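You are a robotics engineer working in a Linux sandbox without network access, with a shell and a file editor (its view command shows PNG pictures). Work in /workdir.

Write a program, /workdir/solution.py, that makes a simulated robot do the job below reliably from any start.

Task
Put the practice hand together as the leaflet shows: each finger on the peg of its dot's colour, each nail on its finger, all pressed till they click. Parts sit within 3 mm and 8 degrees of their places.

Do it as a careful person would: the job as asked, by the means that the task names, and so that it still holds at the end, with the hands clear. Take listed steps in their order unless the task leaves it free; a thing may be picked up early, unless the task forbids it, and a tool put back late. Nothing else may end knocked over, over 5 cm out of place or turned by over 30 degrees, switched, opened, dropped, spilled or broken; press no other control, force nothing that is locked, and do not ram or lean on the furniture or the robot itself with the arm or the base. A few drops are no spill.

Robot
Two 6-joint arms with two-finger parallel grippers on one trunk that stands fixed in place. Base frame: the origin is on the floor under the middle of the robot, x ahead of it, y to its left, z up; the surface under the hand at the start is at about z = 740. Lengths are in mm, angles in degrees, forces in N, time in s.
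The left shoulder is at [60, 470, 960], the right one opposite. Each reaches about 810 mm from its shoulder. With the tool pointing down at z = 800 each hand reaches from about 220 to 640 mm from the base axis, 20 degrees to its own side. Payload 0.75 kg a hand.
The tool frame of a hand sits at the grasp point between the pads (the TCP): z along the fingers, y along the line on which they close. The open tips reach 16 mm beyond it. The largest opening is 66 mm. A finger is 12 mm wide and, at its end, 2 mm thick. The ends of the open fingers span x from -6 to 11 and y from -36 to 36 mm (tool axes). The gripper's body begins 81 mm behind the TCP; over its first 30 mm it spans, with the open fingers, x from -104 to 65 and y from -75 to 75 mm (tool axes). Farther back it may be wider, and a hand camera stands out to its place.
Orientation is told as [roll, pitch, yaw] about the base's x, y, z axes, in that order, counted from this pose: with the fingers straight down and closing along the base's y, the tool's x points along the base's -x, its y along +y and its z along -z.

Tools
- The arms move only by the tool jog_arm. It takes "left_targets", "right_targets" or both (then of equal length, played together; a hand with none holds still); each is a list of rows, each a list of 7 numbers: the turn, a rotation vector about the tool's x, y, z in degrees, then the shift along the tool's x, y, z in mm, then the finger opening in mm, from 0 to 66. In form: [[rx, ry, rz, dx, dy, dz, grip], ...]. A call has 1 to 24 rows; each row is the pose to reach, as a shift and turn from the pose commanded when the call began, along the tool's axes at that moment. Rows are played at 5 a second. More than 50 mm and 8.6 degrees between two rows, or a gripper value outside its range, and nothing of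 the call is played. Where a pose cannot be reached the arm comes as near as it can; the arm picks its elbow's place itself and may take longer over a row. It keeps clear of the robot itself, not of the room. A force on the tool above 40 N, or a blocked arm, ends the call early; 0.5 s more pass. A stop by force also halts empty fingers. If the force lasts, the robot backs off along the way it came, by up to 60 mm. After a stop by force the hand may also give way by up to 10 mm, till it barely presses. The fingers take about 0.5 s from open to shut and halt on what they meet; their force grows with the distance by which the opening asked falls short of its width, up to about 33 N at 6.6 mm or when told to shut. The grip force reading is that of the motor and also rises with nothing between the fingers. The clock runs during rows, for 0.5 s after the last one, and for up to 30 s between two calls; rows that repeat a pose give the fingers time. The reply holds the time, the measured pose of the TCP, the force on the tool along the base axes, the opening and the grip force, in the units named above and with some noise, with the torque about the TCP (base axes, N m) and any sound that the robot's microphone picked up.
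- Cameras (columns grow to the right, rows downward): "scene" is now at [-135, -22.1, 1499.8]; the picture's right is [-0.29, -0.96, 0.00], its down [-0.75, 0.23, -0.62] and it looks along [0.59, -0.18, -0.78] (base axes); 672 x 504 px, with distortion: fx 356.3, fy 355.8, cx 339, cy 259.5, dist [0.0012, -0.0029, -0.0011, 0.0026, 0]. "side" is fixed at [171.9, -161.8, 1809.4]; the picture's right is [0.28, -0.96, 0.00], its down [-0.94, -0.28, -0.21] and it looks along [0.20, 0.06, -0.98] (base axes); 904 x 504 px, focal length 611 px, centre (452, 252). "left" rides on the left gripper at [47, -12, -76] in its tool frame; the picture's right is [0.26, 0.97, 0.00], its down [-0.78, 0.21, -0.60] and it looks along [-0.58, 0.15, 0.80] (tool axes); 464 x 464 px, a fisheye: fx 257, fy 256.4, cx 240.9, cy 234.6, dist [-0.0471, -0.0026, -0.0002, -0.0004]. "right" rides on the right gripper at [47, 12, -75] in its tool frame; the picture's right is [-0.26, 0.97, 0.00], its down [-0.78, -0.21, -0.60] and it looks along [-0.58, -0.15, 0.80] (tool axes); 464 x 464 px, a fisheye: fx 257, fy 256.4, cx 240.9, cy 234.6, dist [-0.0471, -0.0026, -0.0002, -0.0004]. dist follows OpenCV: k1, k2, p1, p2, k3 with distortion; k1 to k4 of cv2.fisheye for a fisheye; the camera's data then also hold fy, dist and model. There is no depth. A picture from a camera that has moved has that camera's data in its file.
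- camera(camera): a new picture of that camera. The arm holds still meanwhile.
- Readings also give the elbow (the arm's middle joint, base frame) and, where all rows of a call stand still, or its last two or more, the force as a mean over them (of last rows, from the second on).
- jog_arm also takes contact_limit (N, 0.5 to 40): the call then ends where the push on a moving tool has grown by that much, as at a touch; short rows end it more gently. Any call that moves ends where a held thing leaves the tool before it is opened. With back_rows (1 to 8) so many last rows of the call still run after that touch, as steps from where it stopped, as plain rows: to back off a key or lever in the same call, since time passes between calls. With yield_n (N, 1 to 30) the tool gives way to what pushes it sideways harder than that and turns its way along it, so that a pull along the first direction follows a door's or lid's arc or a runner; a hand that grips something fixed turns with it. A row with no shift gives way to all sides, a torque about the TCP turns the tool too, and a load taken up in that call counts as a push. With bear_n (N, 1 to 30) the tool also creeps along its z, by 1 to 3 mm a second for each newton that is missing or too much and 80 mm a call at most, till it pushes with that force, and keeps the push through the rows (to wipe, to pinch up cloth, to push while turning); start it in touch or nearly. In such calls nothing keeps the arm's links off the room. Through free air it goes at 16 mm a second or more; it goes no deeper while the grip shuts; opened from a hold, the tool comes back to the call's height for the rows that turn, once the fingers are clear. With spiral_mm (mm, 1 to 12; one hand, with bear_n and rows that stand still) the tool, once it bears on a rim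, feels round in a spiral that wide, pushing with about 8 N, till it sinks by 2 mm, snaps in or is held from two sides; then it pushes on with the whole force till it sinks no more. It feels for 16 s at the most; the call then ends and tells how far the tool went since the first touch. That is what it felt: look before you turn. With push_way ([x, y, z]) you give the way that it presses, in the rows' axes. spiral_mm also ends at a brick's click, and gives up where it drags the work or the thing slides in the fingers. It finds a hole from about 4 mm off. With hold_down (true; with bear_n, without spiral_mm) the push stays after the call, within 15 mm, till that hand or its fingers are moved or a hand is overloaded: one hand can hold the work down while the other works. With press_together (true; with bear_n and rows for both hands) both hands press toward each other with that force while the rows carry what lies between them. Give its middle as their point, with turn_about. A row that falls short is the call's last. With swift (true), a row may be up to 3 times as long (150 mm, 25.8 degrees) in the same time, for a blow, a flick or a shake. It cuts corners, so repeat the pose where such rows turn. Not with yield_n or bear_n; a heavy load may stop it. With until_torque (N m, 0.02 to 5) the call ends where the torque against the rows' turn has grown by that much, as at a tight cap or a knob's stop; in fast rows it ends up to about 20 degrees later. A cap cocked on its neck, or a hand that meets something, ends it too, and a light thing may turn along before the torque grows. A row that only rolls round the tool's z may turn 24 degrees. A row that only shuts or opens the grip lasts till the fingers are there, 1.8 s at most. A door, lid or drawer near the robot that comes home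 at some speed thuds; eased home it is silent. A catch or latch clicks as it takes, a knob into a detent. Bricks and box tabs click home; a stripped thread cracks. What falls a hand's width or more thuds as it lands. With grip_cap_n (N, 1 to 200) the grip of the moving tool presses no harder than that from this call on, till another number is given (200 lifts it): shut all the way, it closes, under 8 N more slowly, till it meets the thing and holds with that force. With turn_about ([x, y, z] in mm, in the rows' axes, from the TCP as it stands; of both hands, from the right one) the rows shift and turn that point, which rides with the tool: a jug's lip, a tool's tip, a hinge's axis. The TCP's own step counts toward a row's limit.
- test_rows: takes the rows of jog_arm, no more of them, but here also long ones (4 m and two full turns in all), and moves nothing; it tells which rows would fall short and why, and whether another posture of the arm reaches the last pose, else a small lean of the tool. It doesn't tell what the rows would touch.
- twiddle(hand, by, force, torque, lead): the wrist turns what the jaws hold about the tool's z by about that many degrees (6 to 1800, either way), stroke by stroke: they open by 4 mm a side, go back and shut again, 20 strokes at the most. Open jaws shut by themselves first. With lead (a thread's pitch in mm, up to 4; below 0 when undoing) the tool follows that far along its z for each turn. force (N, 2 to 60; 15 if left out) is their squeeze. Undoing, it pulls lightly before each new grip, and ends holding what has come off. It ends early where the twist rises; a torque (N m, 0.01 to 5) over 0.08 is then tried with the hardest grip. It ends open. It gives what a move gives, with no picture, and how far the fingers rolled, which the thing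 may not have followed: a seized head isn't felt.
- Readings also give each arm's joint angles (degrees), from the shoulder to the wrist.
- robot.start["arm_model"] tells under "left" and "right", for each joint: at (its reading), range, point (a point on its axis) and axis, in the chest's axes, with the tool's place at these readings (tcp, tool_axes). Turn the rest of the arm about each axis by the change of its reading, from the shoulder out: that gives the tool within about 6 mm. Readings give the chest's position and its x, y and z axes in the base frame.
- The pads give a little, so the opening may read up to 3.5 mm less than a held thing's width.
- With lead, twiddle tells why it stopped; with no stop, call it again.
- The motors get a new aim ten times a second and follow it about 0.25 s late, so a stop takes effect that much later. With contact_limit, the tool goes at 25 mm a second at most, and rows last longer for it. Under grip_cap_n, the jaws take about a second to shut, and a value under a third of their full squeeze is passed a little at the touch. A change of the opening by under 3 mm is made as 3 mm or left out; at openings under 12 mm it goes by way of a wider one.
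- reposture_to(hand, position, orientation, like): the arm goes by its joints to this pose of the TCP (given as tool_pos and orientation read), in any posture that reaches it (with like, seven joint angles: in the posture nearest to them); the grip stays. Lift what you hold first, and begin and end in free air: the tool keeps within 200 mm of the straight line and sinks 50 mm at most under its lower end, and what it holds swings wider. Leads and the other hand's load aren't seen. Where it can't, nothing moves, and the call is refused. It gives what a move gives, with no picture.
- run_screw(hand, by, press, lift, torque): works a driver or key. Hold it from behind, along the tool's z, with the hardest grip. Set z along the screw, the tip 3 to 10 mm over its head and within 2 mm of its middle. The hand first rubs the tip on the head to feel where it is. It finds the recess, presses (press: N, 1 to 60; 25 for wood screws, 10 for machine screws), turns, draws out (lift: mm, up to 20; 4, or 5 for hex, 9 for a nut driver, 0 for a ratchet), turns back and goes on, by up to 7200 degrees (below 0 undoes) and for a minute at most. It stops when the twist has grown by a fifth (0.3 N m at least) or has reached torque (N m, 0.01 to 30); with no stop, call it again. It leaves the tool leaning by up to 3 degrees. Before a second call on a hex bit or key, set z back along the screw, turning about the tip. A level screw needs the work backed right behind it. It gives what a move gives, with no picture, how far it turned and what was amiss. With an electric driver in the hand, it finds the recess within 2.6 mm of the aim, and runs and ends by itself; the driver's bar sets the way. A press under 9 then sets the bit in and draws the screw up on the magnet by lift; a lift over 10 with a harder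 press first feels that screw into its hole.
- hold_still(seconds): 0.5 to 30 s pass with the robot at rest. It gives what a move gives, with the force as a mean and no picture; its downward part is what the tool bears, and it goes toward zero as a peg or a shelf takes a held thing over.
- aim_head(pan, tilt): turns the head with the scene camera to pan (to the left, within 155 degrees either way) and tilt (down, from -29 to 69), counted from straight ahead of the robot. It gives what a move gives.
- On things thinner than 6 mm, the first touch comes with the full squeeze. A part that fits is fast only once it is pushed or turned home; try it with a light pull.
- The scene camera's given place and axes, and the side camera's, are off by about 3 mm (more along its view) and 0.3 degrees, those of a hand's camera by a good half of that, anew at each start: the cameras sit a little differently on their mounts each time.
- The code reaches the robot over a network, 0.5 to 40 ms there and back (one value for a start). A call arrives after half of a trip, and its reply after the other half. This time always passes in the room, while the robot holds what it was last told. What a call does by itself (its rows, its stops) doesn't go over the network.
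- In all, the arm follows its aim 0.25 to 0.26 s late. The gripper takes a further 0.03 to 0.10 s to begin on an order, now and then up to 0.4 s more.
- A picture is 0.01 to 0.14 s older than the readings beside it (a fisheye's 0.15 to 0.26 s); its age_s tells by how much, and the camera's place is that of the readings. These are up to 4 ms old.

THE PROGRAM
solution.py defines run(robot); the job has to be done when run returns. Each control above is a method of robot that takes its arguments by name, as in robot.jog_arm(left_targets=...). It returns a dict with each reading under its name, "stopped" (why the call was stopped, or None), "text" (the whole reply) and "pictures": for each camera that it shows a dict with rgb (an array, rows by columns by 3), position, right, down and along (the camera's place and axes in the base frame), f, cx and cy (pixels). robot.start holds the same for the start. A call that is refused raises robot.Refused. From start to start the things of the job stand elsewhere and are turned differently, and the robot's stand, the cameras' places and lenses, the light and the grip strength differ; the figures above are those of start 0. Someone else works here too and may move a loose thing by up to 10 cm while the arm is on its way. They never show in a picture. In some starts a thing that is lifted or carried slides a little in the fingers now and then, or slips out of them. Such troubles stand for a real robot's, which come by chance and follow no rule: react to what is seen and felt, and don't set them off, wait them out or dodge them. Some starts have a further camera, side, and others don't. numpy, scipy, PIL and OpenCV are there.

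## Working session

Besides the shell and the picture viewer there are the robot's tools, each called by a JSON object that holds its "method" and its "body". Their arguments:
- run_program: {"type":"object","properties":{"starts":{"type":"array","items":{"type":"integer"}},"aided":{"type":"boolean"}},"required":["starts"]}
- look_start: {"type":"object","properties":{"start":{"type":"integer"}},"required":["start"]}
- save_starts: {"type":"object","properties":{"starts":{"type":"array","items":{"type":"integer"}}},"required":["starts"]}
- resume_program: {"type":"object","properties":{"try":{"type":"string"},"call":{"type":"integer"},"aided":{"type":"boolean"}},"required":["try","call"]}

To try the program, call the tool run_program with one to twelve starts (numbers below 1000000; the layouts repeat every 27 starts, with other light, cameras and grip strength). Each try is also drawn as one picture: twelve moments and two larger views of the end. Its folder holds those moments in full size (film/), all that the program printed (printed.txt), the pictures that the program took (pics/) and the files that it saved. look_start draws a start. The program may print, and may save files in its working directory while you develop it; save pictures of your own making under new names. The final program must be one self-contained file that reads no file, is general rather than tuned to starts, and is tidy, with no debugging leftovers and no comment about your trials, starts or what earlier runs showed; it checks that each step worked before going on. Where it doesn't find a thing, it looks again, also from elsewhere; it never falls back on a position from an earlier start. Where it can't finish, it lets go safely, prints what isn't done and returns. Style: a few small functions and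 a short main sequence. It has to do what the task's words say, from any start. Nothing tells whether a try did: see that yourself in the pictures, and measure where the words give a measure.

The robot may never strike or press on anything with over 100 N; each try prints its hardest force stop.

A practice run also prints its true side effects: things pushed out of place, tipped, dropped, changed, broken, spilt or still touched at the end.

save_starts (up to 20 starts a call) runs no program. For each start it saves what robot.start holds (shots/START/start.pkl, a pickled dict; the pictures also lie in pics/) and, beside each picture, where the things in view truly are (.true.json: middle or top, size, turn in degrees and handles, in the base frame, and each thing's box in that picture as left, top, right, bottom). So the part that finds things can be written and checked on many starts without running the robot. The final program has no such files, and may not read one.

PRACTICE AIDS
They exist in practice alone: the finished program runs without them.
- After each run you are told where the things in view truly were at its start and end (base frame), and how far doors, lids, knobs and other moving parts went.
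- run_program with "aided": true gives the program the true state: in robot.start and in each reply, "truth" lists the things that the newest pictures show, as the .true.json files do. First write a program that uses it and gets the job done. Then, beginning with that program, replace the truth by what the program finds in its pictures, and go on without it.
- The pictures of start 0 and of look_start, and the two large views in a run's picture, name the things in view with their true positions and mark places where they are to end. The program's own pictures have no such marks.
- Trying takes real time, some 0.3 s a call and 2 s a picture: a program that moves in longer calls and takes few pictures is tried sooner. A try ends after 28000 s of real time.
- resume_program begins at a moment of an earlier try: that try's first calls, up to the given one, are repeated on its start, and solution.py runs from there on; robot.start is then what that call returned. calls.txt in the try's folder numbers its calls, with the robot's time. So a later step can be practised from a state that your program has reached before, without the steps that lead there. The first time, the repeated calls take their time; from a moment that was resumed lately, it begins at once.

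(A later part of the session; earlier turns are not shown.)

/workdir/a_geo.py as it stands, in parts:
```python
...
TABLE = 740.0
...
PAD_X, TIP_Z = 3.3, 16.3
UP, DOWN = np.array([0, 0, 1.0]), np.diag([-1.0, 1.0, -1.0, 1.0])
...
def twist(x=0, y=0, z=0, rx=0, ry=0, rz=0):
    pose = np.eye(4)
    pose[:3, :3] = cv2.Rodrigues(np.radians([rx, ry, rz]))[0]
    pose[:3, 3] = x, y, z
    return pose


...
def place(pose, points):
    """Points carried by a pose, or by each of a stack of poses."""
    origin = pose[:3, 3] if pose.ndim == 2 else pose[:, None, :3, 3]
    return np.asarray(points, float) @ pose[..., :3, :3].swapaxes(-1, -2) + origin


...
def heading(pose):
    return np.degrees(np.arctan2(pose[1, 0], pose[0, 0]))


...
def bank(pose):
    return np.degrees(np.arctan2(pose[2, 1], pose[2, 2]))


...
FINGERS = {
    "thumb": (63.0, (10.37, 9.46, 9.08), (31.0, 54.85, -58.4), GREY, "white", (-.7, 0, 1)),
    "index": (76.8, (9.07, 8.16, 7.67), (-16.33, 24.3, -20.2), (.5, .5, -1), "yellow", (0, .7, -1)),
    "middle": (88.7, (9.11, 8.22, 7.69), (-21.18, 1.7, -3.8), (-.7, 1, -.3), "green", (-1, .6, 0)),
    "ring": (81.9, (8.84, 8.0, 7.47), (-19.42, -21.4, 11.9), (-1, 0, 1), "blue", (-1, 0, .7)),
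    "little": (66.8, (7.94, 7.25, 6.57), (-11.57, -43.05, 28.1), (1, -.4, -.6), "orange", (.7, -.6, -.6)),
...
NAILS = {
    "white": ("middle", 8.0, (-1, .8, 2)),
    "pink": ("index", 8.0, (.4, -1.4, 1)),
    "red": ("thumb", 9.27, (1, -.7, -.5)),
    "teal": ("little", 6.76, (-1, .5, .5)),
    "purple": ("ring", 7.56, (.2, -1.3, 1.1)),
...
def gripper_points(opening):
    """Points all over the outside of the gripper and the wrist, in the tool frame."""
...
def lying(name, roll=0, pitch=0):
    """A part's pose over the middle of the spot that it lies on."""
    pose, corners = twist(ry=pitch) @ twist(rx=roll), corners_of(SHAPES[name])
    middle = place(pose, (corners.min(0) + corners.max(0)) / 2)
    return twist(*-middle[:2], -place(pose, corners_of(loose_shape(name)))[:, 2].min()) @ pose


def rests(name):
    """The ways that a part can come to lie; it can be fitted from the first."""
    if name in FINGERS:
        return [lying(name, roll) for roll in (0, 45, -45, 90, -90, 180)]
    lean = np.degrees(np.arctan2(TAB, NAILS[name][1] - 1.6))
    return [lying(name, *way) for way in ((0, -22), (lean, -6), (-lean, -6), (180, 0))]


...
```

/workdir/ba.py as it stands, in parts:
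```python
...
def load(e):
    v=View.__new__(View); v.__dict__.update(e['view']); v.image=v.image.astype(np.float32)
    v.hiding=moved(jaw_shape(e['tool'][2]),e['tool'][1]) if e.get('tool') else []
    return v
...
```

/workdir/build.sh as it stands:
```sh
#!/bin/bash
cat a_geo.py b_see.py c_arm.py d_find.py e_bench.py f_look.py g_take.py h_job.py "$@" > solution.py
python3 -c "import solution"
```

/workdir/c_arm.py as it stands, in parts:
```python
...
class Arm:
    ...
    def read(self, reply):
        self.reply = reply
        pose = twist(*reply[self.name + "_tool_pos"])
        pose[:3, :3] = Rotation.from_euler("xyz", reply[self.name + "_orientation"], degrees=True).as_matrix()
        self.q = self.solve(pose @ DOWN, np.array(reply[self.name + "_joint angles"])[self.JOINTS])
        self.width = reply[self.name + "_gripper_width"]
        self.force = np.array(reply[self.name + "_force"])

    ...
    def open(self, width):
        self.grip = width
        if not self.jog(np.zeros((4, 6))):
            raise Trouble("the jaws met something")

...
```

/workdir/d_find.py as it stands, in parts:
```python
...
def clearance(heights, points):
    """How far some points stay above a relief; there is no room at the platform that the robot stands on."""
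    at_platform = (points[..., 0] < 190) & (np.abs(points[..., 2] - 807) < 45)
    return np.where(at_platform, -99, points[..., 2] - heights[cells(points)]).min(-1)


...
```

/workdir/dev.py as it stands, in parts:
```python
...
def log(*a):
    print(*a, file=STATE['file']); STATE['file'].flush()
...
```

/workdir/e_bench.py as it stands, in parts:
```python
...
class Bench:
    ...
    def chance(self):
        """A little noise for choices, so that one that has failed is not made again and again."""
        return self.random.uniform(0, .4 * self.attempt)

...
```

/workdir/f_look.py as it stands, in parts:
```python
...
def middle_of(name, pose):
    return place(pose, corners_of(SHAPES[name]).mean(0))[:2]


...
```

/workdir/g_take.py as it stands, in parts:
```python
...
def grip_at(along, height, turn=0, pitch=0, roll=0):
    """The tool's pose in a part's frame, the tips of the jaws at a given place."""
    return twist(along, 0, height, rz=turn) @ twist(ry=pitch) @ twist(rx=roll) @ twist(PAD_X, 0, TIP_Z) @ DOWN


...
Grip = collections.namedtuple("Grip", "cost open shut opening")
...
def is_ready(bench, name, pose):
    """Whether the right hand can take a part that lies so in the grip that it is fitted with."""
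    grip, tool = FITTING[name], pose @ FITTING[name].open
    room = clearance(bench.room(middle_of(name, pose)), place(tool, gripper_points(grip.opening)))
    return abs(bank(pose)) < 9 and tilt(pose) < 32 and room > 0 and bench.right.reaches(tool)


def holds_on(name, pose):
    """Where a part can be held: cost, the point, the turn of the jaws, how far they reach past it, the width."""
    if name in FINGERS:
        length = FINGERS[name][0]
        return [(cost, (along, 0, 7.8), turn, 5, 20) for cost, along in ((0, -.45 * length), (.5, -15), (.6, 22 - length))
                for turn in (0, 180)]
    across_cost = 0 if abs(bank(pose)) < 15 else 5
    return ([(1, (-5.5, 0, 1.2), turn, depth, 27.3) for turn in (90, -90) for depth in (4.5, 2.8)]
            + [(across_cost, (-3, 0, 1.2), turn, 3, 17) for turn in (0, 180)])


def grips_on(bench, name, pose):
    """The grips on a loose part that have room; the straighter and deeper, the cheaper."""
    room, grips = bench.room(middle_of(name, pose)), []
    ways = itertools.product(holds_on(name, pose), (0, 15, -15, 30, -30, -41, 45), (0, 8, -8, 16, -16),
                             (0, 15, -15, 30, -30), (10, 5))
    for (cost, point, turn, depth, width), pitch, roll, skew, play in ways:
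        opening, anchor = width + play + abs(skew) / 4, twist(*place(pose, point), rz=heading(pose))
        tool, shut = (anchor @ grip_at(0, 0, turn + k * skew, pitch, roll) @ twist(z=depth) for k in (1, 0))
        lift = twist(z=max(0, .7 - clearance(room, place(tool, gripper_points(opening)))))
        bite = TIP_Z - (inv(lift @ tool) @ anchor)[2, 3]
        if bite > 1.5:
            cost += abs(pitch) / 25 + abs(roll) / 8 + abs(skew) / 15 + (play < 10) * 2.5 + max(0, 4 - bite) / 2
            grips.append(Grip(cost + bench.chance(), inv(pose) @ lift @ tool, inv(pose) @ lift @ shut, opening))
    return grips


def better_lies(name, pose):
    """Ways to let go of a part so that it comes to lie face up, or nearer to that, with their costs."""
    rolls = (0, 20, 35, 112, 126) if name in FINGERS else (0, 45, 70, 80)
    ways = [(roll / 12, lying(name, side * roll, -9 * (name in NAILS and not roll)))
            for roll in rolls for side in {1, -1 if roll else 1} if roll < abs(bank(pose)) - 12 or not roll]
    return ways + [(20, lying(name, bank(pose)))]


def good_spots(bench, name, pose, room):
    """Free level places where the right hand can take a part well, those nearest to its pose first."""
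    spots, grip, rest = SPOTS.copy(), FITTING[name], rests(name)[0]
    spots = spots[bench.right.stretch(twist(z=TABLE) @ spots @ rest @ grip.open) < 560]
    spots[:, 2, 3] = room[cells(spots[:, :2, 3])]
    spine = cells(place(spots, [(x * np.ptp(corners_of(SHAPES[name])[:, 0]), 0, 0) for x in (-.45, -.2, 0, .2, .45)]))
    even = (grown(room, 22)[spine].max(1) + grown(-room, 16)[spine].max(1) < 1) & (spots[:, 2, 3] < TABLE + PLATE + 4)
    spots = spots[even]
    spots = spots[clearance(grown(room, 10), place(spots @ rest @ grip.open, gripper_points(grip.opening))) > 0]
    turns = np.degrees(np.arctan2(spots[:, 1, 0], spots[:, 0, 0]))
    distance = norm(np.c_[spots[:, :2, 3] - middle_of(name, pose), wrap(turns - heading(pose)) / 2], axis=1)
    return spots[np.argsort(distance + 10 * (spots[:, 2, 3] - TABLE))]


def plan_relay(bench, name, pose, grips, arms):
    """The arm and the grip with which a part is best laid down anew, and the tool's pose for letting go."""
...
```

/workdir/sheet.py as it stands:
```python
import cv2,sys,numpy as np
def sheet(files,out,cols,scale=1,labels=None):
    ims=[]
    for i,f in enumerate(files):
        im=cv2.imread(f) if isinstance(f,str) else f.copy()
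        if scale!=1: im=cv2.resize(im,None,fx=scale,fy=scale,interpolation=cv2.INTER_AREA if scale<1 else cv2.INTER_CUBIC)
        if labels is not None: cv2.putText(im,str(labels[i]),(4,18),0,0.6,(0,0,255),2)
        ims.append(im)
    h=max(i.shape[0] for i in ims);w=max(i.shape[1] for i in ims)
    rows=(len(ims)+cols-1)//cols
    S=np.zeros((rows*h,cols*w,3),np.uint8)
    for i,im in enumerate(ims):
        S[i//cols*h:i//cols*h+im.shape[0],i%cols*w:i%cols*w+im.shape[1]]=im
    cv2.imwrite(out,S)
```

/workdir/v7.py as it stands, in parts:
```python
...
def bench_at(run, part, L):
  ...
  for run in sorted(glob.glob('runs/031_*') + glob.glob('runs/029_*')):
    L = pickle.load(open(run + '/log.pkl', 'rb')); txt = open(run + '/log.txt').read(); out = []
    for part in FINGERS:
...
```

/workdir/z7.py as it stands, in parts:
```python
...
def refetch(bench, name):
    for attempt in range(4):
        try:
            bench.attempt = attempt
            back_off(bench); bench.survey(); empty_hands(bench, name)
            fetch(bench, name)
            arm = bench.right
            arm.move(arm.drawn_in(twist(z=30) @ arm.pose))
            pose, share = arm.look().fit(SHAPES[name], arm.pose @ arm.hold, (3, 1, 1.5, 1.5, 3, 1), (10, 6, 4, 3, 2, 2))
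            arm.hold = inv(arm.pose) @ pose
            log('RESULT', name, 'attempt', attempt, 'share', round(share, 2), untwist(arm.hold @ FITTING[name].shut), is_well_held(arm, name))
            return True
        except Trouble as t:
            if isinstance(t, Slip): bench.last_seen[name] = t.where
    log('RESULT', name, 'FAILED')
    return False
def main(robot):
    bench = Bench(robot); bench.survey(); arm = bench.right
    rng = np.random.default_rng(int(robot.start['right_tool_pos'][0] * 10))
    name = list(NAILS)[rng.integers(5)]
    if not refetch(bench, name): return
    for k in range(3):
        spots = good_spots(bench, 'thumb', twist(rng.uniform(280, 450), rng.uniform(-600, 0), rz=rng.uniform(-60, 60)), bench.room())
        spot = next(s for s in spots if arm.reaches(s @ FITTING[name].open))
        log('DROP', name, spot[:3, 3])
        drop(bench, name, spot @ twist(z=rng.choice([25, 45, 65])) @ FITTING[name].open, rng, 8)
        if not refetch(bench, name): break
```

```bash
cd /workdir; cat > ev.sh <<'E'
#!/bin/bash
for d in "$@"; do echo == $d; grep -E "^DROP|^RESULT|TROUBLE|   plan |   at |   width|   fits|Traceback|Error|-> " $d/log.txt | cut -c1-${W:-170}; done
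E
chmod +x ev.sh; ./ev.sh runs/038_* | head -120
```

```text
== runs/038_start1000
   width 15.0 off [-0.86 -0.55  0.03  0.18 -0.22 -0.1 ]
RESULT white attempt 0 share 0.58 [-0.07 -0.26 -0.62  0.18 -1.98  0.04] True
DROP white [ 300. -480.  740.]
   fits [(16, 43), (4, -44), (-2, 0), (-2, -45)]
   at [ 299.3 -476.1  746.2   44.5   -6.   122.9] [([301.0, -482.0, 744.0], 36.0, 44)]
   at [ 299.3 -476.1  746.2   44.5   -6.   122.9] [([301.0, -482.0, 744.0], 36.0, 44)]
   plan right cost 1.6 tool [ 305.8 -478.5  759.9    0.     0.    32.9] open 37.3 release [ 323.8 -546.   759.7    6.5  -43.9  111.2] lie [ 315.  -542.9  747.5    0.    -
   width 26.9 off [ 0.28 -0.12  0.14 -0.14 -0.    0.1 ]
   fits [(21, 0), (12, 45), (8, -180), (7, 179)]
   at [ 316.6 -537.4  747.2    0.   -22.  -153.3] [([320.0, -536.0, 744.0], 119.0, 22)]
   at [ 316.6 -537.4  747.2    0.   -22.  -153.3] [([320.0, -536.0, 744.0], 119.0, 22)]
   width 15.0 off [ 0.47  0.76 -0.81 -0.14  0.41  0.1 ]
RESULT white attempt 0 share 0.47 [-1.17 -0.9   0.32 -0.4   3.23 -0.24] True
DROP white [ 300. -460.  740.]
   fits [(28, -44), (18, 44), (11, -44), (4, 44)]
   at [ 253.5 -429.3  746.2  -44.5   -6.   108.6] [([256.0, -435.0, 745.0], 24.0, 44)]
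   at [ 253.5 -429.3  746.2  -44.5   -6.   108.6] [([256.0, -435.0, 745.0], 24.0, 44)]
   plan right cost 8.2 tool [ 254.6 -433.2  761.4    8.   -15.   168.6] open 39.8 release [ 361.7 -730.2  759.5   -1.1  -58.7  102. ] lie [ 365.8 -720.   748.2    0.    -
   width 9.9 off [ 1.23 -0.03 -1.24  0.    0.41  0.16]
TROUBLE it is not to be seen call 210
   fits [(10, -45), (4, 46), (0, 45), (-2, 0)]
TROUBLE the base is not where it was call 218
   at None [([360.0, -722.0, 748.0], 102.0, 90)]
TROUBLE it is not to be seen call 300
   fits [(8, 46), (5, -45), (0, 0), (-1, -45)]
TROUBLE the base is not where it was call 308
   at None [([360.0, -722.0, 748.0], 102.0, 90)]
TROUBLE it is not to be seen call 390
TROUBLE it is not to be seen call 476
RESULT white FAILED
== runs/038_start1002
   width 12.8 off [-0.95 -0.99 -0.51  0.19 -0.1  -0.03]
RESULT teal attempt 0 share 1.0 [-1.14 -0.13  0.2   0.14  0.1   0.07] True
DROP teal [ 260. -180.  740.]
   fits [(22, -180), (13, 0), (9, -180), (8, -51)]
   at [ 215.4 -179.5  744.2  180.     0.   176.3] [([227.0, -181.0, 745.0], -67.0, 180)]
   at [ 215.4 -179.5  744.2  180.     0.   176.3] [([227.0, -181.0, 745.0], -67.0, 180)]
TROUBLE no hand can bring it to a better place call 47
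   fits [(22, -180), (13, 0), (12, -51), (9, -180)]
   at [ 215.8 -179.   744.2  180.     0.   175.5] [([227.0, -181.0, 745.0], -67.0, 180)]
   at [ 215.8 -179.   744.2  180.     0.   175.5] [([227.0, -181.0, 745.0], -67.0, 180)]
TROUBLE no hand can bring it to a better place call 54
   fits [(23, 180), (14, 0), (13, -51), (12, -180)]
   at [ 215.6 -179.1  744.2  180.     0.   176.7] [([227.0, -181.0, 745.0], -67.0, 180)]
   at [ 215.6 -179.1  744.2  180.     0.   176.7] [([227.0, -181.0, 745.0], -67.0, 180)]
TROUBLE no hand can bring it to a better place call 61
   fits [(21, -180), (11, 0), (10, -180), (10, -51)]
   at [ 215.9 -179.3  744.2  180.     0.   176.3] [([227.0, -181.0, 745.0], -67.0, 180)]
   at [ 215.9 -179.3  744.2  180.     0.   176.3] [([227.0, -181.0, 745.0], -67.0, 180)]
TROUBLE no hand can bring it to a better place call 68
RESULT teal FAILED
== runs/038_start1004
   width 14.3 off [ 0.43  0.08  0.24 -0.05 -0.01  0.39]
RESULT purple attempt 0 share 1.0 [ 0.14 -0.03 -0.02 -0.22  0.5   0.11] True
DROP purple [ 400. -140.  740.]
   fits [(21, 180), (21, 47), (16, 0), (7, 0)]
   at [ 390.  -150.4  746.1   46.6   -6.     1.6] [([387.0, -148.0, 745.0], -103.0, 45)]
   at [ 390.  -150.4  746.1   46.6   -6.     1.6] [([387.0, -148.0, 745.0], -103.0, 45)]
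   plan right cost 1.0 tool [ 384.5 -154.7  758.1    0.     0.   -88.4] open 37.3 release [ 396.7 -114.7  759.6    7.   -45.8  -69.4] lie [ 405.  -117.1  748.7    0.    -
   width 26.8 off [-0.02 -0.73  0.04  0.19  0.01 -0.  ]
   fits [(26, 0), (17, -180), (9, -47), (8, 180)]
   at [ 402.9 -122.1  747.2   -0.   -22.    26.4] [([402.0, -121.0, 744.0], -75.0, 22)]
   at [ 402.9 -122.1  747.2   -0.   -22.    26.4] [([402.0, -121.0, 744.0], -75.0, 22)]
   width 14.3 off [-0.39  0.64  0.33 -0.17 -0.12 -0.35]
RESULT purple attempt 0 share 0.92 [ 0.42 -0.    0.14 -0.05 -0.33 -0.32] True
DROP purple [ 280. -380.  740.]
   fits [(27, 180), (25, 0), (19, -46), (9, 0)]
   at [ 237.9 -357.4  744.2  180.     0.   150.2] [([246.0, -358.0, 745.0], -109.0, 180)]
   at [ 237.9 -357.4  744.2  180.     0.   150.2] [([246.0, -358.0, 745.0], -109.0, 180)]
TROUBLE no hand can bring it to a better place call 91
   fits [(31, 180), (24, 0), (23, -46), (9, 180)]
   at [ 237.9 -356.8  744.2  180.     0.   149.8] [([246.0, -358.0, 745.0], -109.0, 180)]
   at [ 237.9 -356.8  744.2  180.     0.   149.8] [([246.0, -358.0, 745.0], -109.0, 180)]
TROUBLE no hand can bring it to a better place call 100
   fits [(26, 180), (25, 0), (19, -46), (10, 0)]
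   at [ 237.8 -357.   744.2  180.     0.   150. ] [([246.0, -358.0, 745.0], -109.0, 180)]
   at [ 237.8 -357.   744.2  180.     0.   150. ] [([246.0, -358.0, 745.0], -109.0, 180)]
TROUBLE no hand can bring it to a better place call 107
   fits [(30, 180), (26, 0), (23, -46), (8, 180)]
   at [ 238.2 -356.7  744.2  180.     0.   150.3] [([246.0, -358.0, 745.0], -109.0, 180)]
   at [ 238.2 -356.7  744.2  180.     0.   150.3] [([246.0, -358.0, 745.0], -109.0, 180)]
TROUBLE no hand can bring it to a better place call 114
RESULT purple FAILED
== runs/038_start1006
   width 17.9 off [ 0.93  0.64 -0.62 -0.27  0.08 -0.17]
RESULT red attempt 0 share 1.0 [ 0.55  0.01 -0.76 -0.33 -0.41 -0.24] True
DROP red [ 280. -320.  740.]
   fits [(15, 180), (13, 1), (2, 180), (0, 0)]
   at [ 254.5 -303.   747.2    0.   -22.   -35.7] [([257.0, -304.0, 744.0], -70.0, 22)]
   at [ 254.5 -303.   747.2    0.   -22.   -35.7] [([257.0, -304.0, 744.0], -70.0, 22)]
   plan right cost 1.1 tool [ 257.3 -304.9  759.2   -0.    15.   -35.7] open 27.0 release [ 310.2 -305.9  757.7    0.    28.   -30. ] lie [ 305.  -302.9  746.8    0.    -
   width 17.9 off [-0.3  -0.11 -0.38 -0.05  0.03 -0.13]
   fits [(27, 0), (23, 180), (8, 40), (6, -180)]
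   at [ 303.8 -301.3  747.2   -0.   -22.   -29.8] [([305.0, -302.0, 744.0], -64.0, 22)]
   at [ 303.8 -301.3  747.2   -0.   -22.   -29.8] [([305.0, -302.0, 744.0], -64.0, 22)]
   width 17.9 off [-0.63 -0.16 -0.52  0.2  -0.03  0.  ]
RESULT red attempt 0 share 1.0 [-0.73 -0.04  0.1   0.13  0.68  0.01] True
DROP red [ 380. -540.  740.]
   fits [(25, 0), (15, 180), (14, -40), (4, 180)]
   at [ 367.5 -546.8  747.2   -0.   -22.    30.8] [([368.0, -550.0, 744.0], -4.0, 22)]
   at [ 367.5 -546.8  747.2   -0.   -22.    30.8] [([368.0, -550.0, 744.0], -4.0, 22)]
   width 17.9 off [ 2.33  0.78 -0.23 -0.25  0.35  0.23]
RESULT red attempt 0 share 1.0 [ 0.43 -0.02 -0.61 -0.23  0.47  0.15] True
DROP red [ 300. -260.  740.]
   fits [(30, -180), (17, -40), (11, 1), (6, 180)]
   at [ 292.9 -215.5  744.2 -180.     0.    93. ] [([299.0, -224.0, 745.0], 124.0, 180)]
   at [ 292.9 -215.5  744.2 -180.     0.    93. ] [([299.0, -224.0, 745.0], 124.0, 180)]
   plan right cost 1.9 tool [ 296.4 -220.8  757.     0.     0.     3. ] open 37.3 release [ 303.3 -219.9  757.     0.     0.    -0. ] lie [ 300.  -214.4  744.2  180.     
TROUBLE it is not where it was call 115
   fits [(23, -180), (11, 39), (11, 0), (7, 180)]
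   at [ 227.7 -211.8  744.2  180.     0.    96.7] [([233.0, -221.0, 745.0], 123.0, 180)]
   at [ 227.7 -211.8  744.2  180.     0.    96.7] [([233.0, -221.0, 745.0], 123.0, 180)]
TROUBLE no hand can bring it to a better place call 126
   fits [(26, -180), (14, 39), (9, 0), (8, -39)]
   at [ 227.  -212.8  744.2  180.     0.    95.5] [([233.0, -221.0, 745.0], 123.0, 180)]
   at [ 227.  -212.8  744.2  180.     0.    95.5] [([233.0, -221.0, 745.0], 123.0, 180)]
TROUBLE no hand can bring it to a better place call 135
   fits [(23, -180), (10, 39), (10, 0), (6, -39)]
   at [ 227.1 -213.2  744.2  180.     0.    94.8] [([233.0, -221.0, 745.0], 123.0, 180)]
```

```bash
cd /workdir; python3 - <<'E'
s=open('a_geo.py').read()
s=s.replace("((0, -22), (lean, -6), (-lean, -6), (180, 0))","((0, -22), (lean, -6), (-lean, -6), (90, 0), (-90, 0), (180, 0))")
open('a_geo.py','w').write(s)
s=open('g_take.py').read()
a=s.index('def holds_on'); b=s.index('def good_spots')
s=s[:a]+'''def holds_on(name, pose):
    """Where a part can be held: cost, the point, the turn of the jaws, how far they reach past it, the width."""
    if name in FINGERS:
        length = FINGERS[name][0]
        return [(cost, place(pose, (along, 0, 7.8)), turn, 5, 20) for turn in (0, 180)
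                for cost, along in ((0, -.45 * length), (.5, -15), (.6, 22 - length))]
    point, leaning = place(pose, (-5, 0, 1)) + .7 * UP, 15 < abs(bank(pose)) < 165
    return ([(1, point, turn, depth, 27.3) for turn in (90, -90) for depth in (5, 3.3)]
            + [(10 * leaning, point, turn, 3.5, 17) for turn in (0, 180)])


def grips_on(bench, name, pose):
    """The grips on a loose part that have room; the straighter and deeper, the cheaper."""
    room, grips = bench.room(middle_of(name, pose)) + (.7 if name in FINGERS else 0), []
    ways = itertools.product(holds_on(name, pose), (0, 15, -15, 30, -30, -41, 45), (0, 8, -8, 16, -16),
                             (0, 15, -15, 30, -30), (10, 5))
    for (cost, point, turn, depth, width), pitch, roll, skew, play in ways:
        opening, anchor = width + play + abs(skew) / 4, twist(*point, rz=heading(pose))
        tool, shut = (anchor @ grip_at(0, 0, turn + k * skew, pitch, roll) @ twist(z=depth) for k in (1, 0))
        lift = twist(z=max(0, -clearance(room, place(tool, gripper_points(opening)))))
        bite = TIP_Z - (inv(lift @ tool) @ anchor)[2, 3]
        if bite > 1.5:
            cost += abs(pitch) / 25 + abs(roll) / 8 + abs(skew) / 15 + (play < 10) * 2.5 + max(0, 4 - bite) / 2
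            grips.append(Grip(cost + bench.chance(), inv(pose) @ lift @ tool, inv(pose) @ lift @ shut, opening))
    return grips


def better_lies(name, pose):
    """Ways to let go of a part so that it comes to lie face up, or nearer to that, with their costs."""
    now, rolls = abs(bank(pose)), (20, 35, 112, 126) if name in FINGERS else (45, 70, 80, 90)
    return [(0, lying(name, 0, -9 * (name in NAILS))), (8 + now / 12, lying(name, bank(pose))),
            *((roll / 12, lying(name, side * roll)) for roll in rolls for side in (1, -1) if roll < now - 22)]


'''+s[b:]
open('g_take.py','w').write(s)
E
./build.sh dev.py; cat > v8.py <<'E'
from v7 import *
run='runs/031_start1004'; L = pickle.load(open(run + '/log.pkl', 'rb')); b=bench_at(run,'thumb',L)
for name,ks in (('purple',(0,1,3,5)),('ring',(0,3,5))):
  for k in ks:
    for x,y in ((300,-480),(240,-100),(215,-100),(190,-100),(520,-480)):
        out=[]
        for turn in (0,45,90,135,180,225,270,315):
            pose=twist(x,y,TABLE,rz=turn)@rests(name)[k]; t0=time.time()
            if is_ready(b,name,pose): out.append('ready'); continue
            b.loose=[]
            try:
                arm,g,spot,rel=plan_relay(b,name,pose,grips_on(b,name,pose),(b.right,b.left))
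                out.append('%s%.0f>%.0f(%.0fs)'%(arm.name[0],g.cost,bank(rel@inv(g.shut)),time.time()-t0))
            except Trouble: out.append('NONE(%.0fs)'%(time.time()-t0))
        print(name,round(bank(pose)),x,y,' '.join(out).replace('(0s)','').replace('(1s)',''),flush=True)
E
timeout 570 python3 v8.py
```

```text
purple 0 300 -480 r0>0 r0>-0 ready r0>-0 r0>0 ready ready r0>0
purple 0 240 -100 r1>0 r1>-0 r2>-0 ready ready r1>-0 r2>0 r1>-0
purple 0 215 -100 r1>0 l3>0 r2>-0 r3>0 ready r3>0 r2>-0 r3>0
purple 0 190 -100 r2>-0 NONE r3>-0 NONE r2>0 NONE r3>0 NONE
purple 0 520 -480 r0>0 ready ready ready r0>0 ready ready ready
purple 47 300 -480 r1>-0 r1>-0 r1>-0 r1>-0 r1>-0 r1>-0 r2>-0 r1>-0
purple 47 240 -100 r5>0 r3>0 r2>-0 r3>0 r6>0 r3>47 r4>-0 r5>0
purple 47 215 -100 r10>-0 r4>0 r2>-0 r4>0 l10>0 r4>47 r2>47 r4>47
purple 47 190 -100 r15>0 NONE r3>-0 NONE r18>0 NONE r3>47 r18>47
purple 47 520 -480 r1>-0 r1>-0 r1>-0 r1>-0 r1>-0 r1>-0 r2>-0 r1>-0
purple 90 300 -480 r4>0 r4>0 r4>0 r1>45 r1>45 r1>45 r1>45 r1>45
purple 90 240 -100 r5>-0 r2>45 r4>0 r4>0 r6>0 r4>45 r2>45 r4>45
purple 90 215 -100 r7>-0 r4>0 r4>0 r5>0 l7>45 r3>90 r2>45 r3>90
purple 90 190 -100 r12>90 NONE r4>0 NONE r12>90 NONE r3>90 r15>90
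purple 90 520 -480 r1>45 r1>45 r1>45 r1>45 r1>45 r1>45 r2>45 r1>45
purple 180 300 -480 r3>-90 r3>90 r3>90 r3>90 r3>90 r3>-90 r3>-90 r4>-90
purple 180 240 -100 r1>180 r3>90 r3>90 r3>90 r1>180 r3>-90 r3>-90 r3>-90
purple 180 215 -100 r2>180 r5>90 r3>90 r5>90 r2>180 r5>-90 r3>-90 r5>-90
purple 180 190 -100 r3>180 NONE r3>180 NONE r3>180 NONE r3>180 NONE
purple 180 520 -480 r3>90 r3>90 r3>90 r3>-90 r3>-90 r3>90 r3>-90 r3>90
ring 0 300 -480 ready ready ready r0>0 r0>0 r0>0 ready ready
ring 0 240 -100 ready r1>0 r3>0 r1>0 r1>0 l1>0 r3>-0 r1>-0
ring 0 215 -100 r1>0 r2>0 r6>-0 r2>0 r1>0 l2>-0 r6>-0 r2>0
ring 0 190 -100 r1>0 r3>-0 NONE r3>0 r2>0 r3>-0 NONE r3>0
ring 0 520 -480 ready ready ready ready r0>0 ready ready ready
ring 90 300 -480 r2>35 r2>35 r2>35 r2>35 r2>35 r3>35 r4>35 r3>35
ring 90 240 -100 r3>35 r3>35 r2>35 r3>35 r3>35 r7>35 r2>90 r7>35
ring 90 215 -100 r3>35 r3>35 r6>90 r3>35 r4>35 r2>90 r6>90 r2>90
ring 90 190 -100 r4>35 r4>35 NONE r6>35 r4>35 r3>90 NONE r3>90
ring 90 520 -480 r2>35 r2>35 r2>35 r2>35 r2>35 r2>35 r2>35 r2>35
ring 180 300 -480 r2>126 r2>126 r2>126 r2>126 r2>126 r2>-126 r2>-126 r2>-126
ring 180 240 -100 r2>126 r2>126 r2>126 r3>126 r3>126 r3>-126 r2>-126 r2>-126
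ring 180 215 -100 r3>-126 r3>126 r8>126 r3>126 r3>126 r3>-126 r8>-126 r3>-126
ring 180 190 -100 r4>-126 r4>126 NONE r4>126 r4>126 r5>-126 NONE r3>-126
ring 180 520 -480 r2>126 r2>126 r2>126 r2>-126 r2>126 r2>126 r2>126 r2>-126
```

```bash
cd /workdir; sed -i 's/for attempt in range(4):/for attempt in range(3):/; s/for k in range(3):/for k in range(4):/' z7.py; sed -i 's/^def main(robot):/def main(robot):\n    del SWEEP[2:]/' z7.py; ./build.sh dev.py z7.py
```

```text
(no output)
```

{"method": "run_program", "body": {"starts": [1000,1002,1004,1006], "aided": true}}

```text
start 1000: the program ran to its end; ended at 830 s after 423 calls; force stops 0; side effects: none; picture: runs/039_start1000/film.png
truly, at the start (base frame, mm): practice thumb middle [248.0, 152.0, 748.0], turned -140.0 degrees; red false nail middle [415.0, -537.0, 768.0], turned 4.0 degrees; practice index finger middle [509.0, -42.0, 748.0], turned 111.0 degrees; pink false nail middle [346.0, -441.0, 768.0], turned -34.0 degrees; practice middle finger middle [377.0, 195.0, 748.0], turned -28.0 degrees; white false nail middle [392.0, -506.0, 768.0], turned -50.0 degrees; practice ring finger middle [527.0, 46.0, 748.0], turned 56.0 degrees; purple false nail middle [438.0, -570.0, 768.0], turned -66.0 degrees; practice little finger middle [408.0, -17.0, 748.0], turned 29.0 degrees; teal false nail middle [368.0, -472.0, 768.0], turned -82.0 degrees; practice hand base middle [370.0, -250.0, 766.0], turned -90.0 degrees
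truly, at the end (base frame, mm): practice thumb middle [248.0, 152.0, 748.0], turned -140.0 degrees; red false nail middle [416.0, -537.0, 768.0], turned 4.0 degrees; practice index finger middle [509.0, -42.0, 748.0], turned 111.0 degrees; pink false nail middle [346.0, -441.0, 768.0], turned -34.0 degrees; practice middle finger middle [377.0, 195.0, 748.0], turned -28.0 degrees; white false nail middle [398.0, -82.0, 748.0], turned 63.0 degrees; practice ring finger middle [527.0, 46.0, 748.0], turned 56.0 degrees; purple false nail middle [438.0, -570.0, 768.0], turned -66.0 degrees; practice little finger middle [408.0, -17.0, 748.0], turned 29.0 degrees; teal false nail middle [369.0, -472.0, 768.0], turned -82.0 degrees; practice hand base middle [370.0, -250.0, 766.0], turned -90.0 degrees

start 1002: the program ran to its end; ended at 237 s after 123 calls; force stops 0; side effects: none; picture: runs/039_start1002/film.png
truly, at the start (base frame, mm): practice thumb middle [520.0, -171.0, 748.0], turned -174.0 degrees; red false nail middle [495.0, -725.0, 768.0], turned -27.0 degrees; practice index finger middle [579.0, 145.0, 748.0], turned 145.0 degrees; pink false nail middle [484.0, -607.0, 768.0], turned -65.0 degrees; practice middle finger middle [356.0, 58.0, 748.0], turned -153.0 degrees; white false nail middle [491.0, -687.0, 768.0], turned -81.0 degrees; practice ring finger middle [403.0, -65.0, 748.0], turned 79.0 degrees; purple false nail middle [498.0, -765.0, 768.0], turned -97.0 degrees; practice little finger middle [559.0, -51.0, 748.0], turned 120.0 degrees; teal false nail middle [488.0, -646.0, 768.0], turned -113.0 degrees; practice hand base middle [470.0, -350.0, 766.0], turned -90.0 degrees
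truly, at the end (base frame, mm): practice thumb middle [520.0, -171.0, 748.0], turned -174.0 degrees; red false nail middle [496.0, -726.0, 768.0], turned -27.0 degrees; practice index finger middle [579.0, 145.0, 748.0], turned 145.0 degrees; pink false nail middle [484.0, -607.0, 768.0], turned -65.0 degrees; practice middle finger middle [356.0, 58.0, 748.0], turned -153.0 degrees; white false nail middle [491.0, -687.0, 768.0], turned -81.0 degrees; practice ring finger middle [403.0, -65.0, 748.0], turned 79.0 degrees; purple false nail middle [498.0, -766.0, 768.0], turned -97.0 degrees; practice little finger middle [559.0, -51.0, 748.0], turned 120.0 degrees; teal false nail middle [289.0, -159.0, 748.0], turned 180.0 degrees; practice hand base middle [470.0, -350.0, 766.0], turned -90.0 degrees

start 1004: the program ran to its end; ended at 209 s after 116 calls; force stops 0; side effects: none; picture: runs/039_start1004/film.png
truly, at the start (base frame, mm): practice thumb middle [621.0, -66.0, 748.0], turned -143.0 degrees; red false nail middle [474.0, -668.0, 768.0], turned -23.0 degrees; practice index finger middle [337.0, 158.0, 748.0], turned 89.0 degrees; pink false nail middle [454.0, -551.0, 768.0], turned -61.0 degrees; practice middle finger middle [516.0, -98.0, 748.0], turned 58.0 degrees; white false nail middle [466.0, -630.0, 768.0], turned -77.0 degrees; practice ring finger middle [378.0, 27.0, 748.0], turned -77.0 degrees; purple false nail middle [479.0, -708.0, 768.0], turned -93.0 degrees; practice little finger middle [295.0, -124.0, 748.0], turned 64.0 degrees; teal false nail middle [460.0, -590.0, 768.0], turned -109.0 degrees; practice hand base middle [470.0, -300.0, 766.0], turned -90.0 degrees; practice hand leaflet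 middle [798.0, -380.0, 873.0], turned -86.0 degrees; nail holder middle [472.0, -629.0, 755.0], turned -81.0 degrees
truly, at the end (base frame, mm): practice thumb middle [621.0, -66.0, 748.0], turned -143.0 degrees; red false nail middle [474.0, -668.0, 768.0], turned -23.0 degrees; practice index finger middle [337.0, 158.0, 748.0], turned 89.0 degrees; pink false nail middle [454.0, -551.0, 768.0], turned -61.0 degrees; practice middle finger middle [516.0, -98.0, 748.0], turned 58.0 degrees; white false nail middle [466.0, -630.0, 768.0], turned -77.0 degrees; practice ring finger middle [378.0, 27.0, 748.0], turned -77.0 degrees; purple false nail middle [225.0, -360.0, 745.0], turned -96.0 degrees; practice little finger middle [295.0, -124.0, 748.0], turned 64.0 degrees; teal false nail middle [461.0, -590.0, 768.0], turned -109.0 degrees; practice hand base middle [470.0, -300.0, 766.0], turned -90.0 degrees

start 1006: the program ran to its end; ended at 514 s after 258 calls; force stops 0; side effects: none; picture: runs/039_start1006/film.png
truly, at the start (base frame, mm): practice thumb middle [324.0, -13.0, 748.0], turned -26.0 degrees; red false nail middle [521.0, -546.0, 768.0], turned -1.0 degrees; practice index finger middle [300.0, 192.0, 748.0], turned 42.0 degrees; pink false nail middle [460.0, -444.0, 768.0], turned -39.0 degrees; practice middle finger middle [407.0, -12.0, 748.0], turned -7.0 degrees; white false nail middle [500.0, -512.0, 768.0], turned -55.0 degrees; practice ring finger middle [561.0, 158.0, 748.0], turned 49.0 degrees; purple false nail middle [541.0, -580.0, 768.0], turned -71.0 degrees; practice little finger middle [478.0, 271.0, 748.0], turned 152.0 degrees; teal false nail middle [480.0, -477.0, 768.0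], turned -87.0 degrees; practice hand base middle [470.0, -200.0, 766.0], turned -90.0 degrees
truly, at the end (base frame, mm): practice thumb middle [324.0, -13.0, 748.0], turned -26.0 degrees; red false nail middle [388.0, -340.0, 745.0], turned 121.0 degrees; practice index finger middle [300.0, 192.0, 748.0], turned 42.0 degrees; pink false nail middle [460.0, -444.0, 768.0], turned -39.0 degrees; practice middle finger middle [407.0, -12.0, 748.0], turned -7.0 degrees; white false nail middle [500.0, -512.0, 768.0], turned -55.0 degrees; practice ring finger middle [561.0, 158.0, 748.0], turned 49.0 degrees; purple false nail middle [541.0, -580.0, 768.0], turned -71.0 degrees; practice little finger middle [478.0, 271.0, 748.0], turned 152.0 degrees; teal false nail middle [480.0, -477.0, 768.0], turned -87.0 degrees; practice hand base middle [470.0, -200.0, 766.0], turned -90.0 degrees
```

```bash
cd /workdir; cat > ev.sh <<'E'
#!/bin/bash
for d in "$@"; do echo == $d; grep -E "^DROP|^RESULT|TROUBLE|   plan |   at |   width|Traceback|Error|-> " $d/log.txt | uniq | python3 -c "
import sys,re
for l in sys.stdin:
    l=l.rstrip(); n=[float(x) for x in re.findall(r'-?\d+\.?\d*(?:e[-+]\d+)?',l)]
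    if l.startswith('   at [') : print('  at %.0f,%.0f,%.0f bank %.0f pitch %.0f yaw %.0f'%tuple(n[:6]), '| true tilt %.0f'%n[-1] if len(n)>6 else '', end='')
    elif l.startswith('   plan'): print(' | %s c%.1f tool %.0f,%.0f open %.0f rel %.0f,%.0f lie %.0f,%.0f z%.1f bank %.0f'%(l.split()[1][0],n[0],n[4],n[5],n[7],n[11],n[12],n[14],n[15],n[16],n[17]), end='')
    elif l.startswith('   width'): print(' | w %.1f'%n[0])
    else: print(l[:130])
"; done
E
./ev.sh runs/039_* | head -120
```

```text
== runs/039_start1000
 | w 15.0
RESULT white attempt 0 share 0.58 [-0.63 -0.04 -1.35 -0.   -1.21 -0.1 ] True
DROP white [ 300. -480.  740.]
  at 302,-501,746 bank -44 pitch -6 yaw 141 | true tilt 44 | r c1.3 tool 0,0 open 37 rel -6,-44 lie 317,-515 z747.4 bank 0 | w 26.9
  at 316,-520,747 bank 0 pitch -22 yaw 124 | true tilt 22TROUBLE the jaws missed it call 74
  at 305,-521,746 bank -44 pitch -6 yaw 139 | true tilt 44 | r c1.5 tool 0,0 open 37 rel -6,-44 lie 317,-515 z747.4 bank 0 | w 26.9
  at 317,-520,747 bank 0 pitch -22 yaw 124 | true tilt 22 | w 15.0
RESULT white attempt 1 share 0.77 [-1.44  0.66  0.42  0.24  0.8   0.53] True
DROP white [ 280. -280.  753.]
  at 259,-250,758 bank 180 pitch 0 yaw 121 | true tilt 180 | r c3.2 tool 0,30 open 37 rel -0,-60 lie 306,-178 z765.8 bank 90 | w 26.9
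  at 307,-180,762 bank 90 pitch 0 yaw -3 | true tilt 90 | r c1.3 tool 0,0 open 37 rel 0,-45 lie 344,-76 z745.7 bank 45 | w 26.9
  at 346,-79,746 bank 44 pitch -6 yaw 30 | true tilt 44 | r c1.3 tool 0,0 open 37 rel 6,-44 lie 345,-77 z747.4 bank 0 | w 26.9
  at 344,-80,747 bank 0 pitch -22 yaw 24 | true tilt 22 | w 15.0
RESULT white attempt 0 share 0.67 [ 1.07 -0.11 -0.44 -0.19 -0.9  -0.15] True
DROP white [ 360. -580.  740.]
  at 324,-551,744 bank 180 pitch -0 yaw 140 | true tilt 180 | r c3.2 tool 0,30 open 37 rel 0,-60 lie 354,-722 z751.8 bank 90TROUBLE the jaws missed it call 237
  at 322,-564,744 bank 180 pitch 0 yaw 114 | true tilt 180 | r c3.6 tool 0,30 open 37 rel -0,-60 lie 461,-154 z767.8 bank 90 | w 26.9
  at 463,-156,762 bank 90 pitch 0 yaw 58 | true tilt 90 | r c1.4 tool 0,0 open 37 rel -0,-45 lie 402,-74 z745.7 bank 45 | w 26.9
  at 405,-75,746 bank 44 pitch -6 yaw 61 | true tilt 44 | r c1.4 tool 0,0 open 37 rel 6,-44 lie 403,-75 z747.4 bank -0 | w 26.9
  at 404,-79,747 bank 0 pitch -22 yaw 54 | true tilt 22 | w 15.0
RESULT white attempt 1 share 0.68 [-0.3   0.25  0.57 -0.16  0.04  0.13] True
DROP white [380. -80. 740.]
  at 344,-100,744 bank -180 pitch 0 yaw -152 | true tilt 180 | r c3.2 tool 0,30 open 37 rel 0,-60 lie 401,-74 z751.8 bank 90TROUBLE the jaws missed it call 346
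  at 363,-107,744 bank -180 pitch 0 yaw -166 | true tilt 180 | r c3.2 tool 0,30 open 37 rel -0,-60 lie 401,-74 z751.8 bank 90TROUBLE the jaws missed it call 366
  at 372,-115,744 bank -180 pitch 0 yaw -170 | true tilt 180 | r c4.3 tool 0,30 open 41 rel -0,-60 lie 401,-74 z751.8 bank 90 | w 26.9
TROUBLE it is not to be seen call 423
RESULT white FAILED
== runs/039_start1002
 | w 12.8
RESULT teal attempt 0 share 1.0 [-0.71 -0.15  1.05  0.11 -0.07  0.18] True
DROP teal [ 260. -180.  740.]
  at 211,-178,744 bank 180 pitch 0 yaw 162 | true tilt 180 | r c2.2 tool 0,-30 open 27 rel 0,-30 lie 255,-177 z744.9 bank 180 | w 12.8
  at 258,-177,744 bank 180 pitch 0 yaw 149 | true tilt 180 | r c3.2 tool 0,30 open 37 rel 0,-60 lie 286,-158 z751.8 bank 90 | w 26.9
  at 287,-158,747 bank 90 pitch 0 yaw -1 | true tilt 90 | r c1.3 tool 0,0 open 37 rel 0,-45 lie 306,-158 z745.6 bank 45TROUBLE it is not where it was call 96
  at 288,-158,747 bank 90 pitch 0 yaw -0 | true tilt 90 | r c1.7 tool 0,0 open 37 rel 0,-45 lie 306,-158 z745.6 bank 45TROUBLE it is not where it was call 110
  at 287,-158,747 bank 90 pitch 0 yaw -0 | true tilt 90 | r c1.4 tool 0,0 open 37 rel 0,-45 lie 306,-158 z745.6 bank 45TROUBLE it is not where it was call 123
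RESULT teal FAILED
== runs/039_start1004
 | w 14.3
RESULT purple attempt 0 share 1.0 [ 0.21  0.02  0.22  0.07 -0.24 -0.1 ] True
DROP purple [ 400. -140.  740.]
  at 384,-138,747 bank 0 pitch -22 yaw -1 | true tilt 22 | w 14.3
RESULT purple attempt 0 share 0.86 [ 0.67  0.1   0.33  0.26  0.41 -0.03] True
DROP purple [ 280. -380.  740.]
  at 242,-358,744 bank 180 pitch 0 yaw 154 | true tilt 180 | r c4.2 tool 0,30 open 41 rel 0,-60 lie 546,-578 z751.8 bank 90TROUBLE the jaws missed it call 74
  at 227,-369,744 bank 180 pitch 0 yaw -158 | true tilt 180 | r c5.4 tool 0,30 open 45 rel 0,-60 lie 326,-702 z751.8 bank -90TROUBLE the jaws missed it call 91
TROUBLE it is not to be seen call 116
RESULT purple FAILED
== runs/039_start1006
 | w 17.9
RESULT red attempt 0 share 1.0 [ 0.34 -0.02 -0.03  0.05 -0.74  0.14] True
DROP red [ 280. -320.  740.]
  at 279,-316,747 bank -0 pitch -22 yaw -31 | true tilt 22 | r c0.2 tool 0,0 open 27 rel 0,13 lie 305,-323 z746.8 bank 0 | w 17.9
  at 304,-322,747 bank -0 pitch -22 yaw -31 | true tilt 22 | w 17.9
RESULT red attempt 0 share 1.0 [-0.17  0.   -0.05 -0.07  0.22 -0.12] True
DROP red [ 380. -540.  740.]
  at 364,-538,747 bank 0 pitch -22 yaw 24 | true tilt 22 | r c0.2 tool 0,0 open 27 rel -0,13 lie 363,-535 z746.8 bank 0 | w 17.9
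  at 361,-538,747 bank 0 pitch -22 yaw 61 | true tilt 22 | w 17.9
RESULT red attempt 0 share 1.0 [-0.6   0.06 -0.31 -0.26  0.2   0.16] True
DROP red [ 280. -260.  740.]
  at 251,-242,744 bank 180 pitch 0 yaw 151 | true tilt 180 | r c3.2 tool 0,30 open 37 rel 0,-60 lie 286,-158 z751.8 bank 90 | w 26.9
  at 287,-159,749 bank 90 pitch 0 yaw -1 | true tilt 90 | r c1.0 tool 0,0 open 37 rel 0,-45 lie 306,-158 z746.6 bank 45 | w 26.9
  at 306,-159,746 bank 39 pitch -6 yaw 1 | true tilt 36 | r c1.3 tool 0,0 open 37 rel -6,39 lie 306,-180 z747.1 bank 0 | w 26.9
  at 304,-181,747 bank 0 pitch -22 yaw -1 | true tilt 22 | w 17.9
RESULT red attempt 0 share 0.85 [-0.04  0.04  0.04 -0.16  0.75 -0.11] True
DROP red [ 400. -360.  740.]
TROUBLE it is not to be seen call 232
TROUBLE it is not to be seen call 245
TROUBLE it is not to be seen call 258
RESULT red FAILED
```

```bash
cd /workdir; cat zoom.py | head -30; grep -n -B14 "missed it" runs/039_start1000/log.txt | grep -v "trim" | cut -c1-150 | grep -v rectangle | head -70
```

```text
import sys,glob,cv2
from sheet import sheet
f=sorted(glob.glob(sys.argv[1]+'/ov_*.jpg'))
f=[x for x in f if eval(sys.argv[2],dict(i=int(x.split('ov_')[1][:3]),t=x.split('ov_')[1][4:-4]))]
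x0,y0,x1,y1=eval(sys.argv[4]) if len(sys.argv)>4 else (300,280,600,680)
cols=int(sys.argv[3]);k=min(2,1800/cols/(x1-x0))
sheet([cv2.resize(cv2.imread(x)[y0:y1,x0:x1],None,fx=k,fy=k,interpolation=cv2.INTER_CUBIC) for x in f],'view/a.png',cols,1,[x.split('ov_')[1][:-4] for x in f])
88-   [18] find_hand base 0.98 n45 [-0.27 -3.31 -0.71  0.01 -0.01  2.89]
89-   [18] find_hand base 0.98 n45 [-0.13 -0.1   0.04 -0.    0.    0.09]
90-   [18] examine other 0.74 n32 [ 0. -0.  0.  0.  0.  0.]
91-   at [ 315.9 -520.1  747.2    0.   -22.   123.6] [([317.0, -525.0, 744.0], 39.0, 22)]
92-   at [ 315.9 -520.1  747.2    0.   -22.   123.6] [([317.0, -525.0, 744.0], 39.0, 22)]
93-pick_up white right call 66 clock 122.3 real 116
96-   [19] pick_up other 0.93 n46 [-1.01  0.65  0.28 -0.01  0.    4.96]
98-   [20] pick_up other 0.96 n54 [-1.83  0.1   1.45 -0.01 -0.    4.93]
99-take_hold right call 71 clock 130.4 real 123
102:TROUBLE the jaws missed it call 74
--
340-   [56] find_hand base 0.96 n23 [ 0.04  0.1  -0.02 -0.02  0.01  0.06]
341-   [56] examine other 0.59 n34 [ 0. -0.  0.  0. -0. -0.]
342-   at [ 323.9 -550.7  744.2  180.    -0.   139.9] [([327.0, -555.0, 745.0], -133.0, 180)]
343-   at [ 323.9 -550.7  744.2  180.    -0.   139.9] [([327.0, -555.0, 745.0], -133.0, 180)]
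344-plan_relay white call 230 clock 451.7 real 397
345-   plan right cost 3.2 tool [ 333.8 -546.8  755.     0.    30.    49.9] open 37.3 release [ 359.4 -732.9  761.2    0.   -60.    90. ] lie [ 354.4 
346-pick_up white right call 230 clock 451.7 real 397
349-   [57] pick_up other 1.00 n47 [ 1.11 -0.14  1.16 -0.    0.01  4.71]
351-   [58] pick_up other 1.00 n54 [ 0.93 -0.47  1.04 -0.    0.01  3.94]
352-take_hold right call 235 clock 458.9 real 403
354:TROUBLE the jaws missed it call 237
--
516-   [81] examine other 0.75 n34 [-0.  0.  0.  0.  0.  0.]
517-   at [ 343.5 -100.1  744.2 -180.     0.  -152.1] [([349.0, -100.0, 745.0], -66.0, 180)]
518-   at [ 343.5 -100.1  744.2 -180.     0.  -152.1] [([349.0, -100.0, 745.0], -66.0, 180)]
519-plan_relay white call 338 clock 663.8 real 574
520-   plan right cost 3.2 tool [343.5 -89.5 755.    0.   30.  117.9] open 37.3 release [389.1 -73.1 761.2   0.  -60.  -30. ] lie [401.  -74.1 751.8  
521-pick_up white right call 338 clock 663.8 real 574
524-   [82] pick_up other 1.00 n48 [ 0.69  0.08  1.11 -0.    0.01  4.32]
526-   [83] pick_up other 1.00 n55 [-0.19 -0.13  0.21 -0.    0.    4.13]
527-take_hold right call 343 clock 671.0 real 580
530:TROUBLE the jaws missed it call 346
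--
549-   at [ 362.6 -106.8  744.2 -180.     0.  -166. ] [([368.0, -108.0, 745.0], -80.0, 180)]
550-plan_relay white call 356 clock 696.8 real 599
551-   plan right cost 3.2 tool [365.2 -96.5 755.    0.   30.  104. ] open 37.3 release [389.1 -73.1 761.2  -0.  -60.  -30. ] lie [401.  -74.1 751.8  
552-pick_up white right call 356 clock 696.8 real 599
555-   [87] pick_up other 1.00 n47 [ 0.59  0.09  0.87 -0.    0.    4.81]
557-   [88] pick_up other 1.00 n54 [-0.41 -0.22  0.63 -0.    0.01  3.66]
558-take_hold right call 361 clock 703.8 real 605
563:TROUBLE the jaws missed it call 366
```

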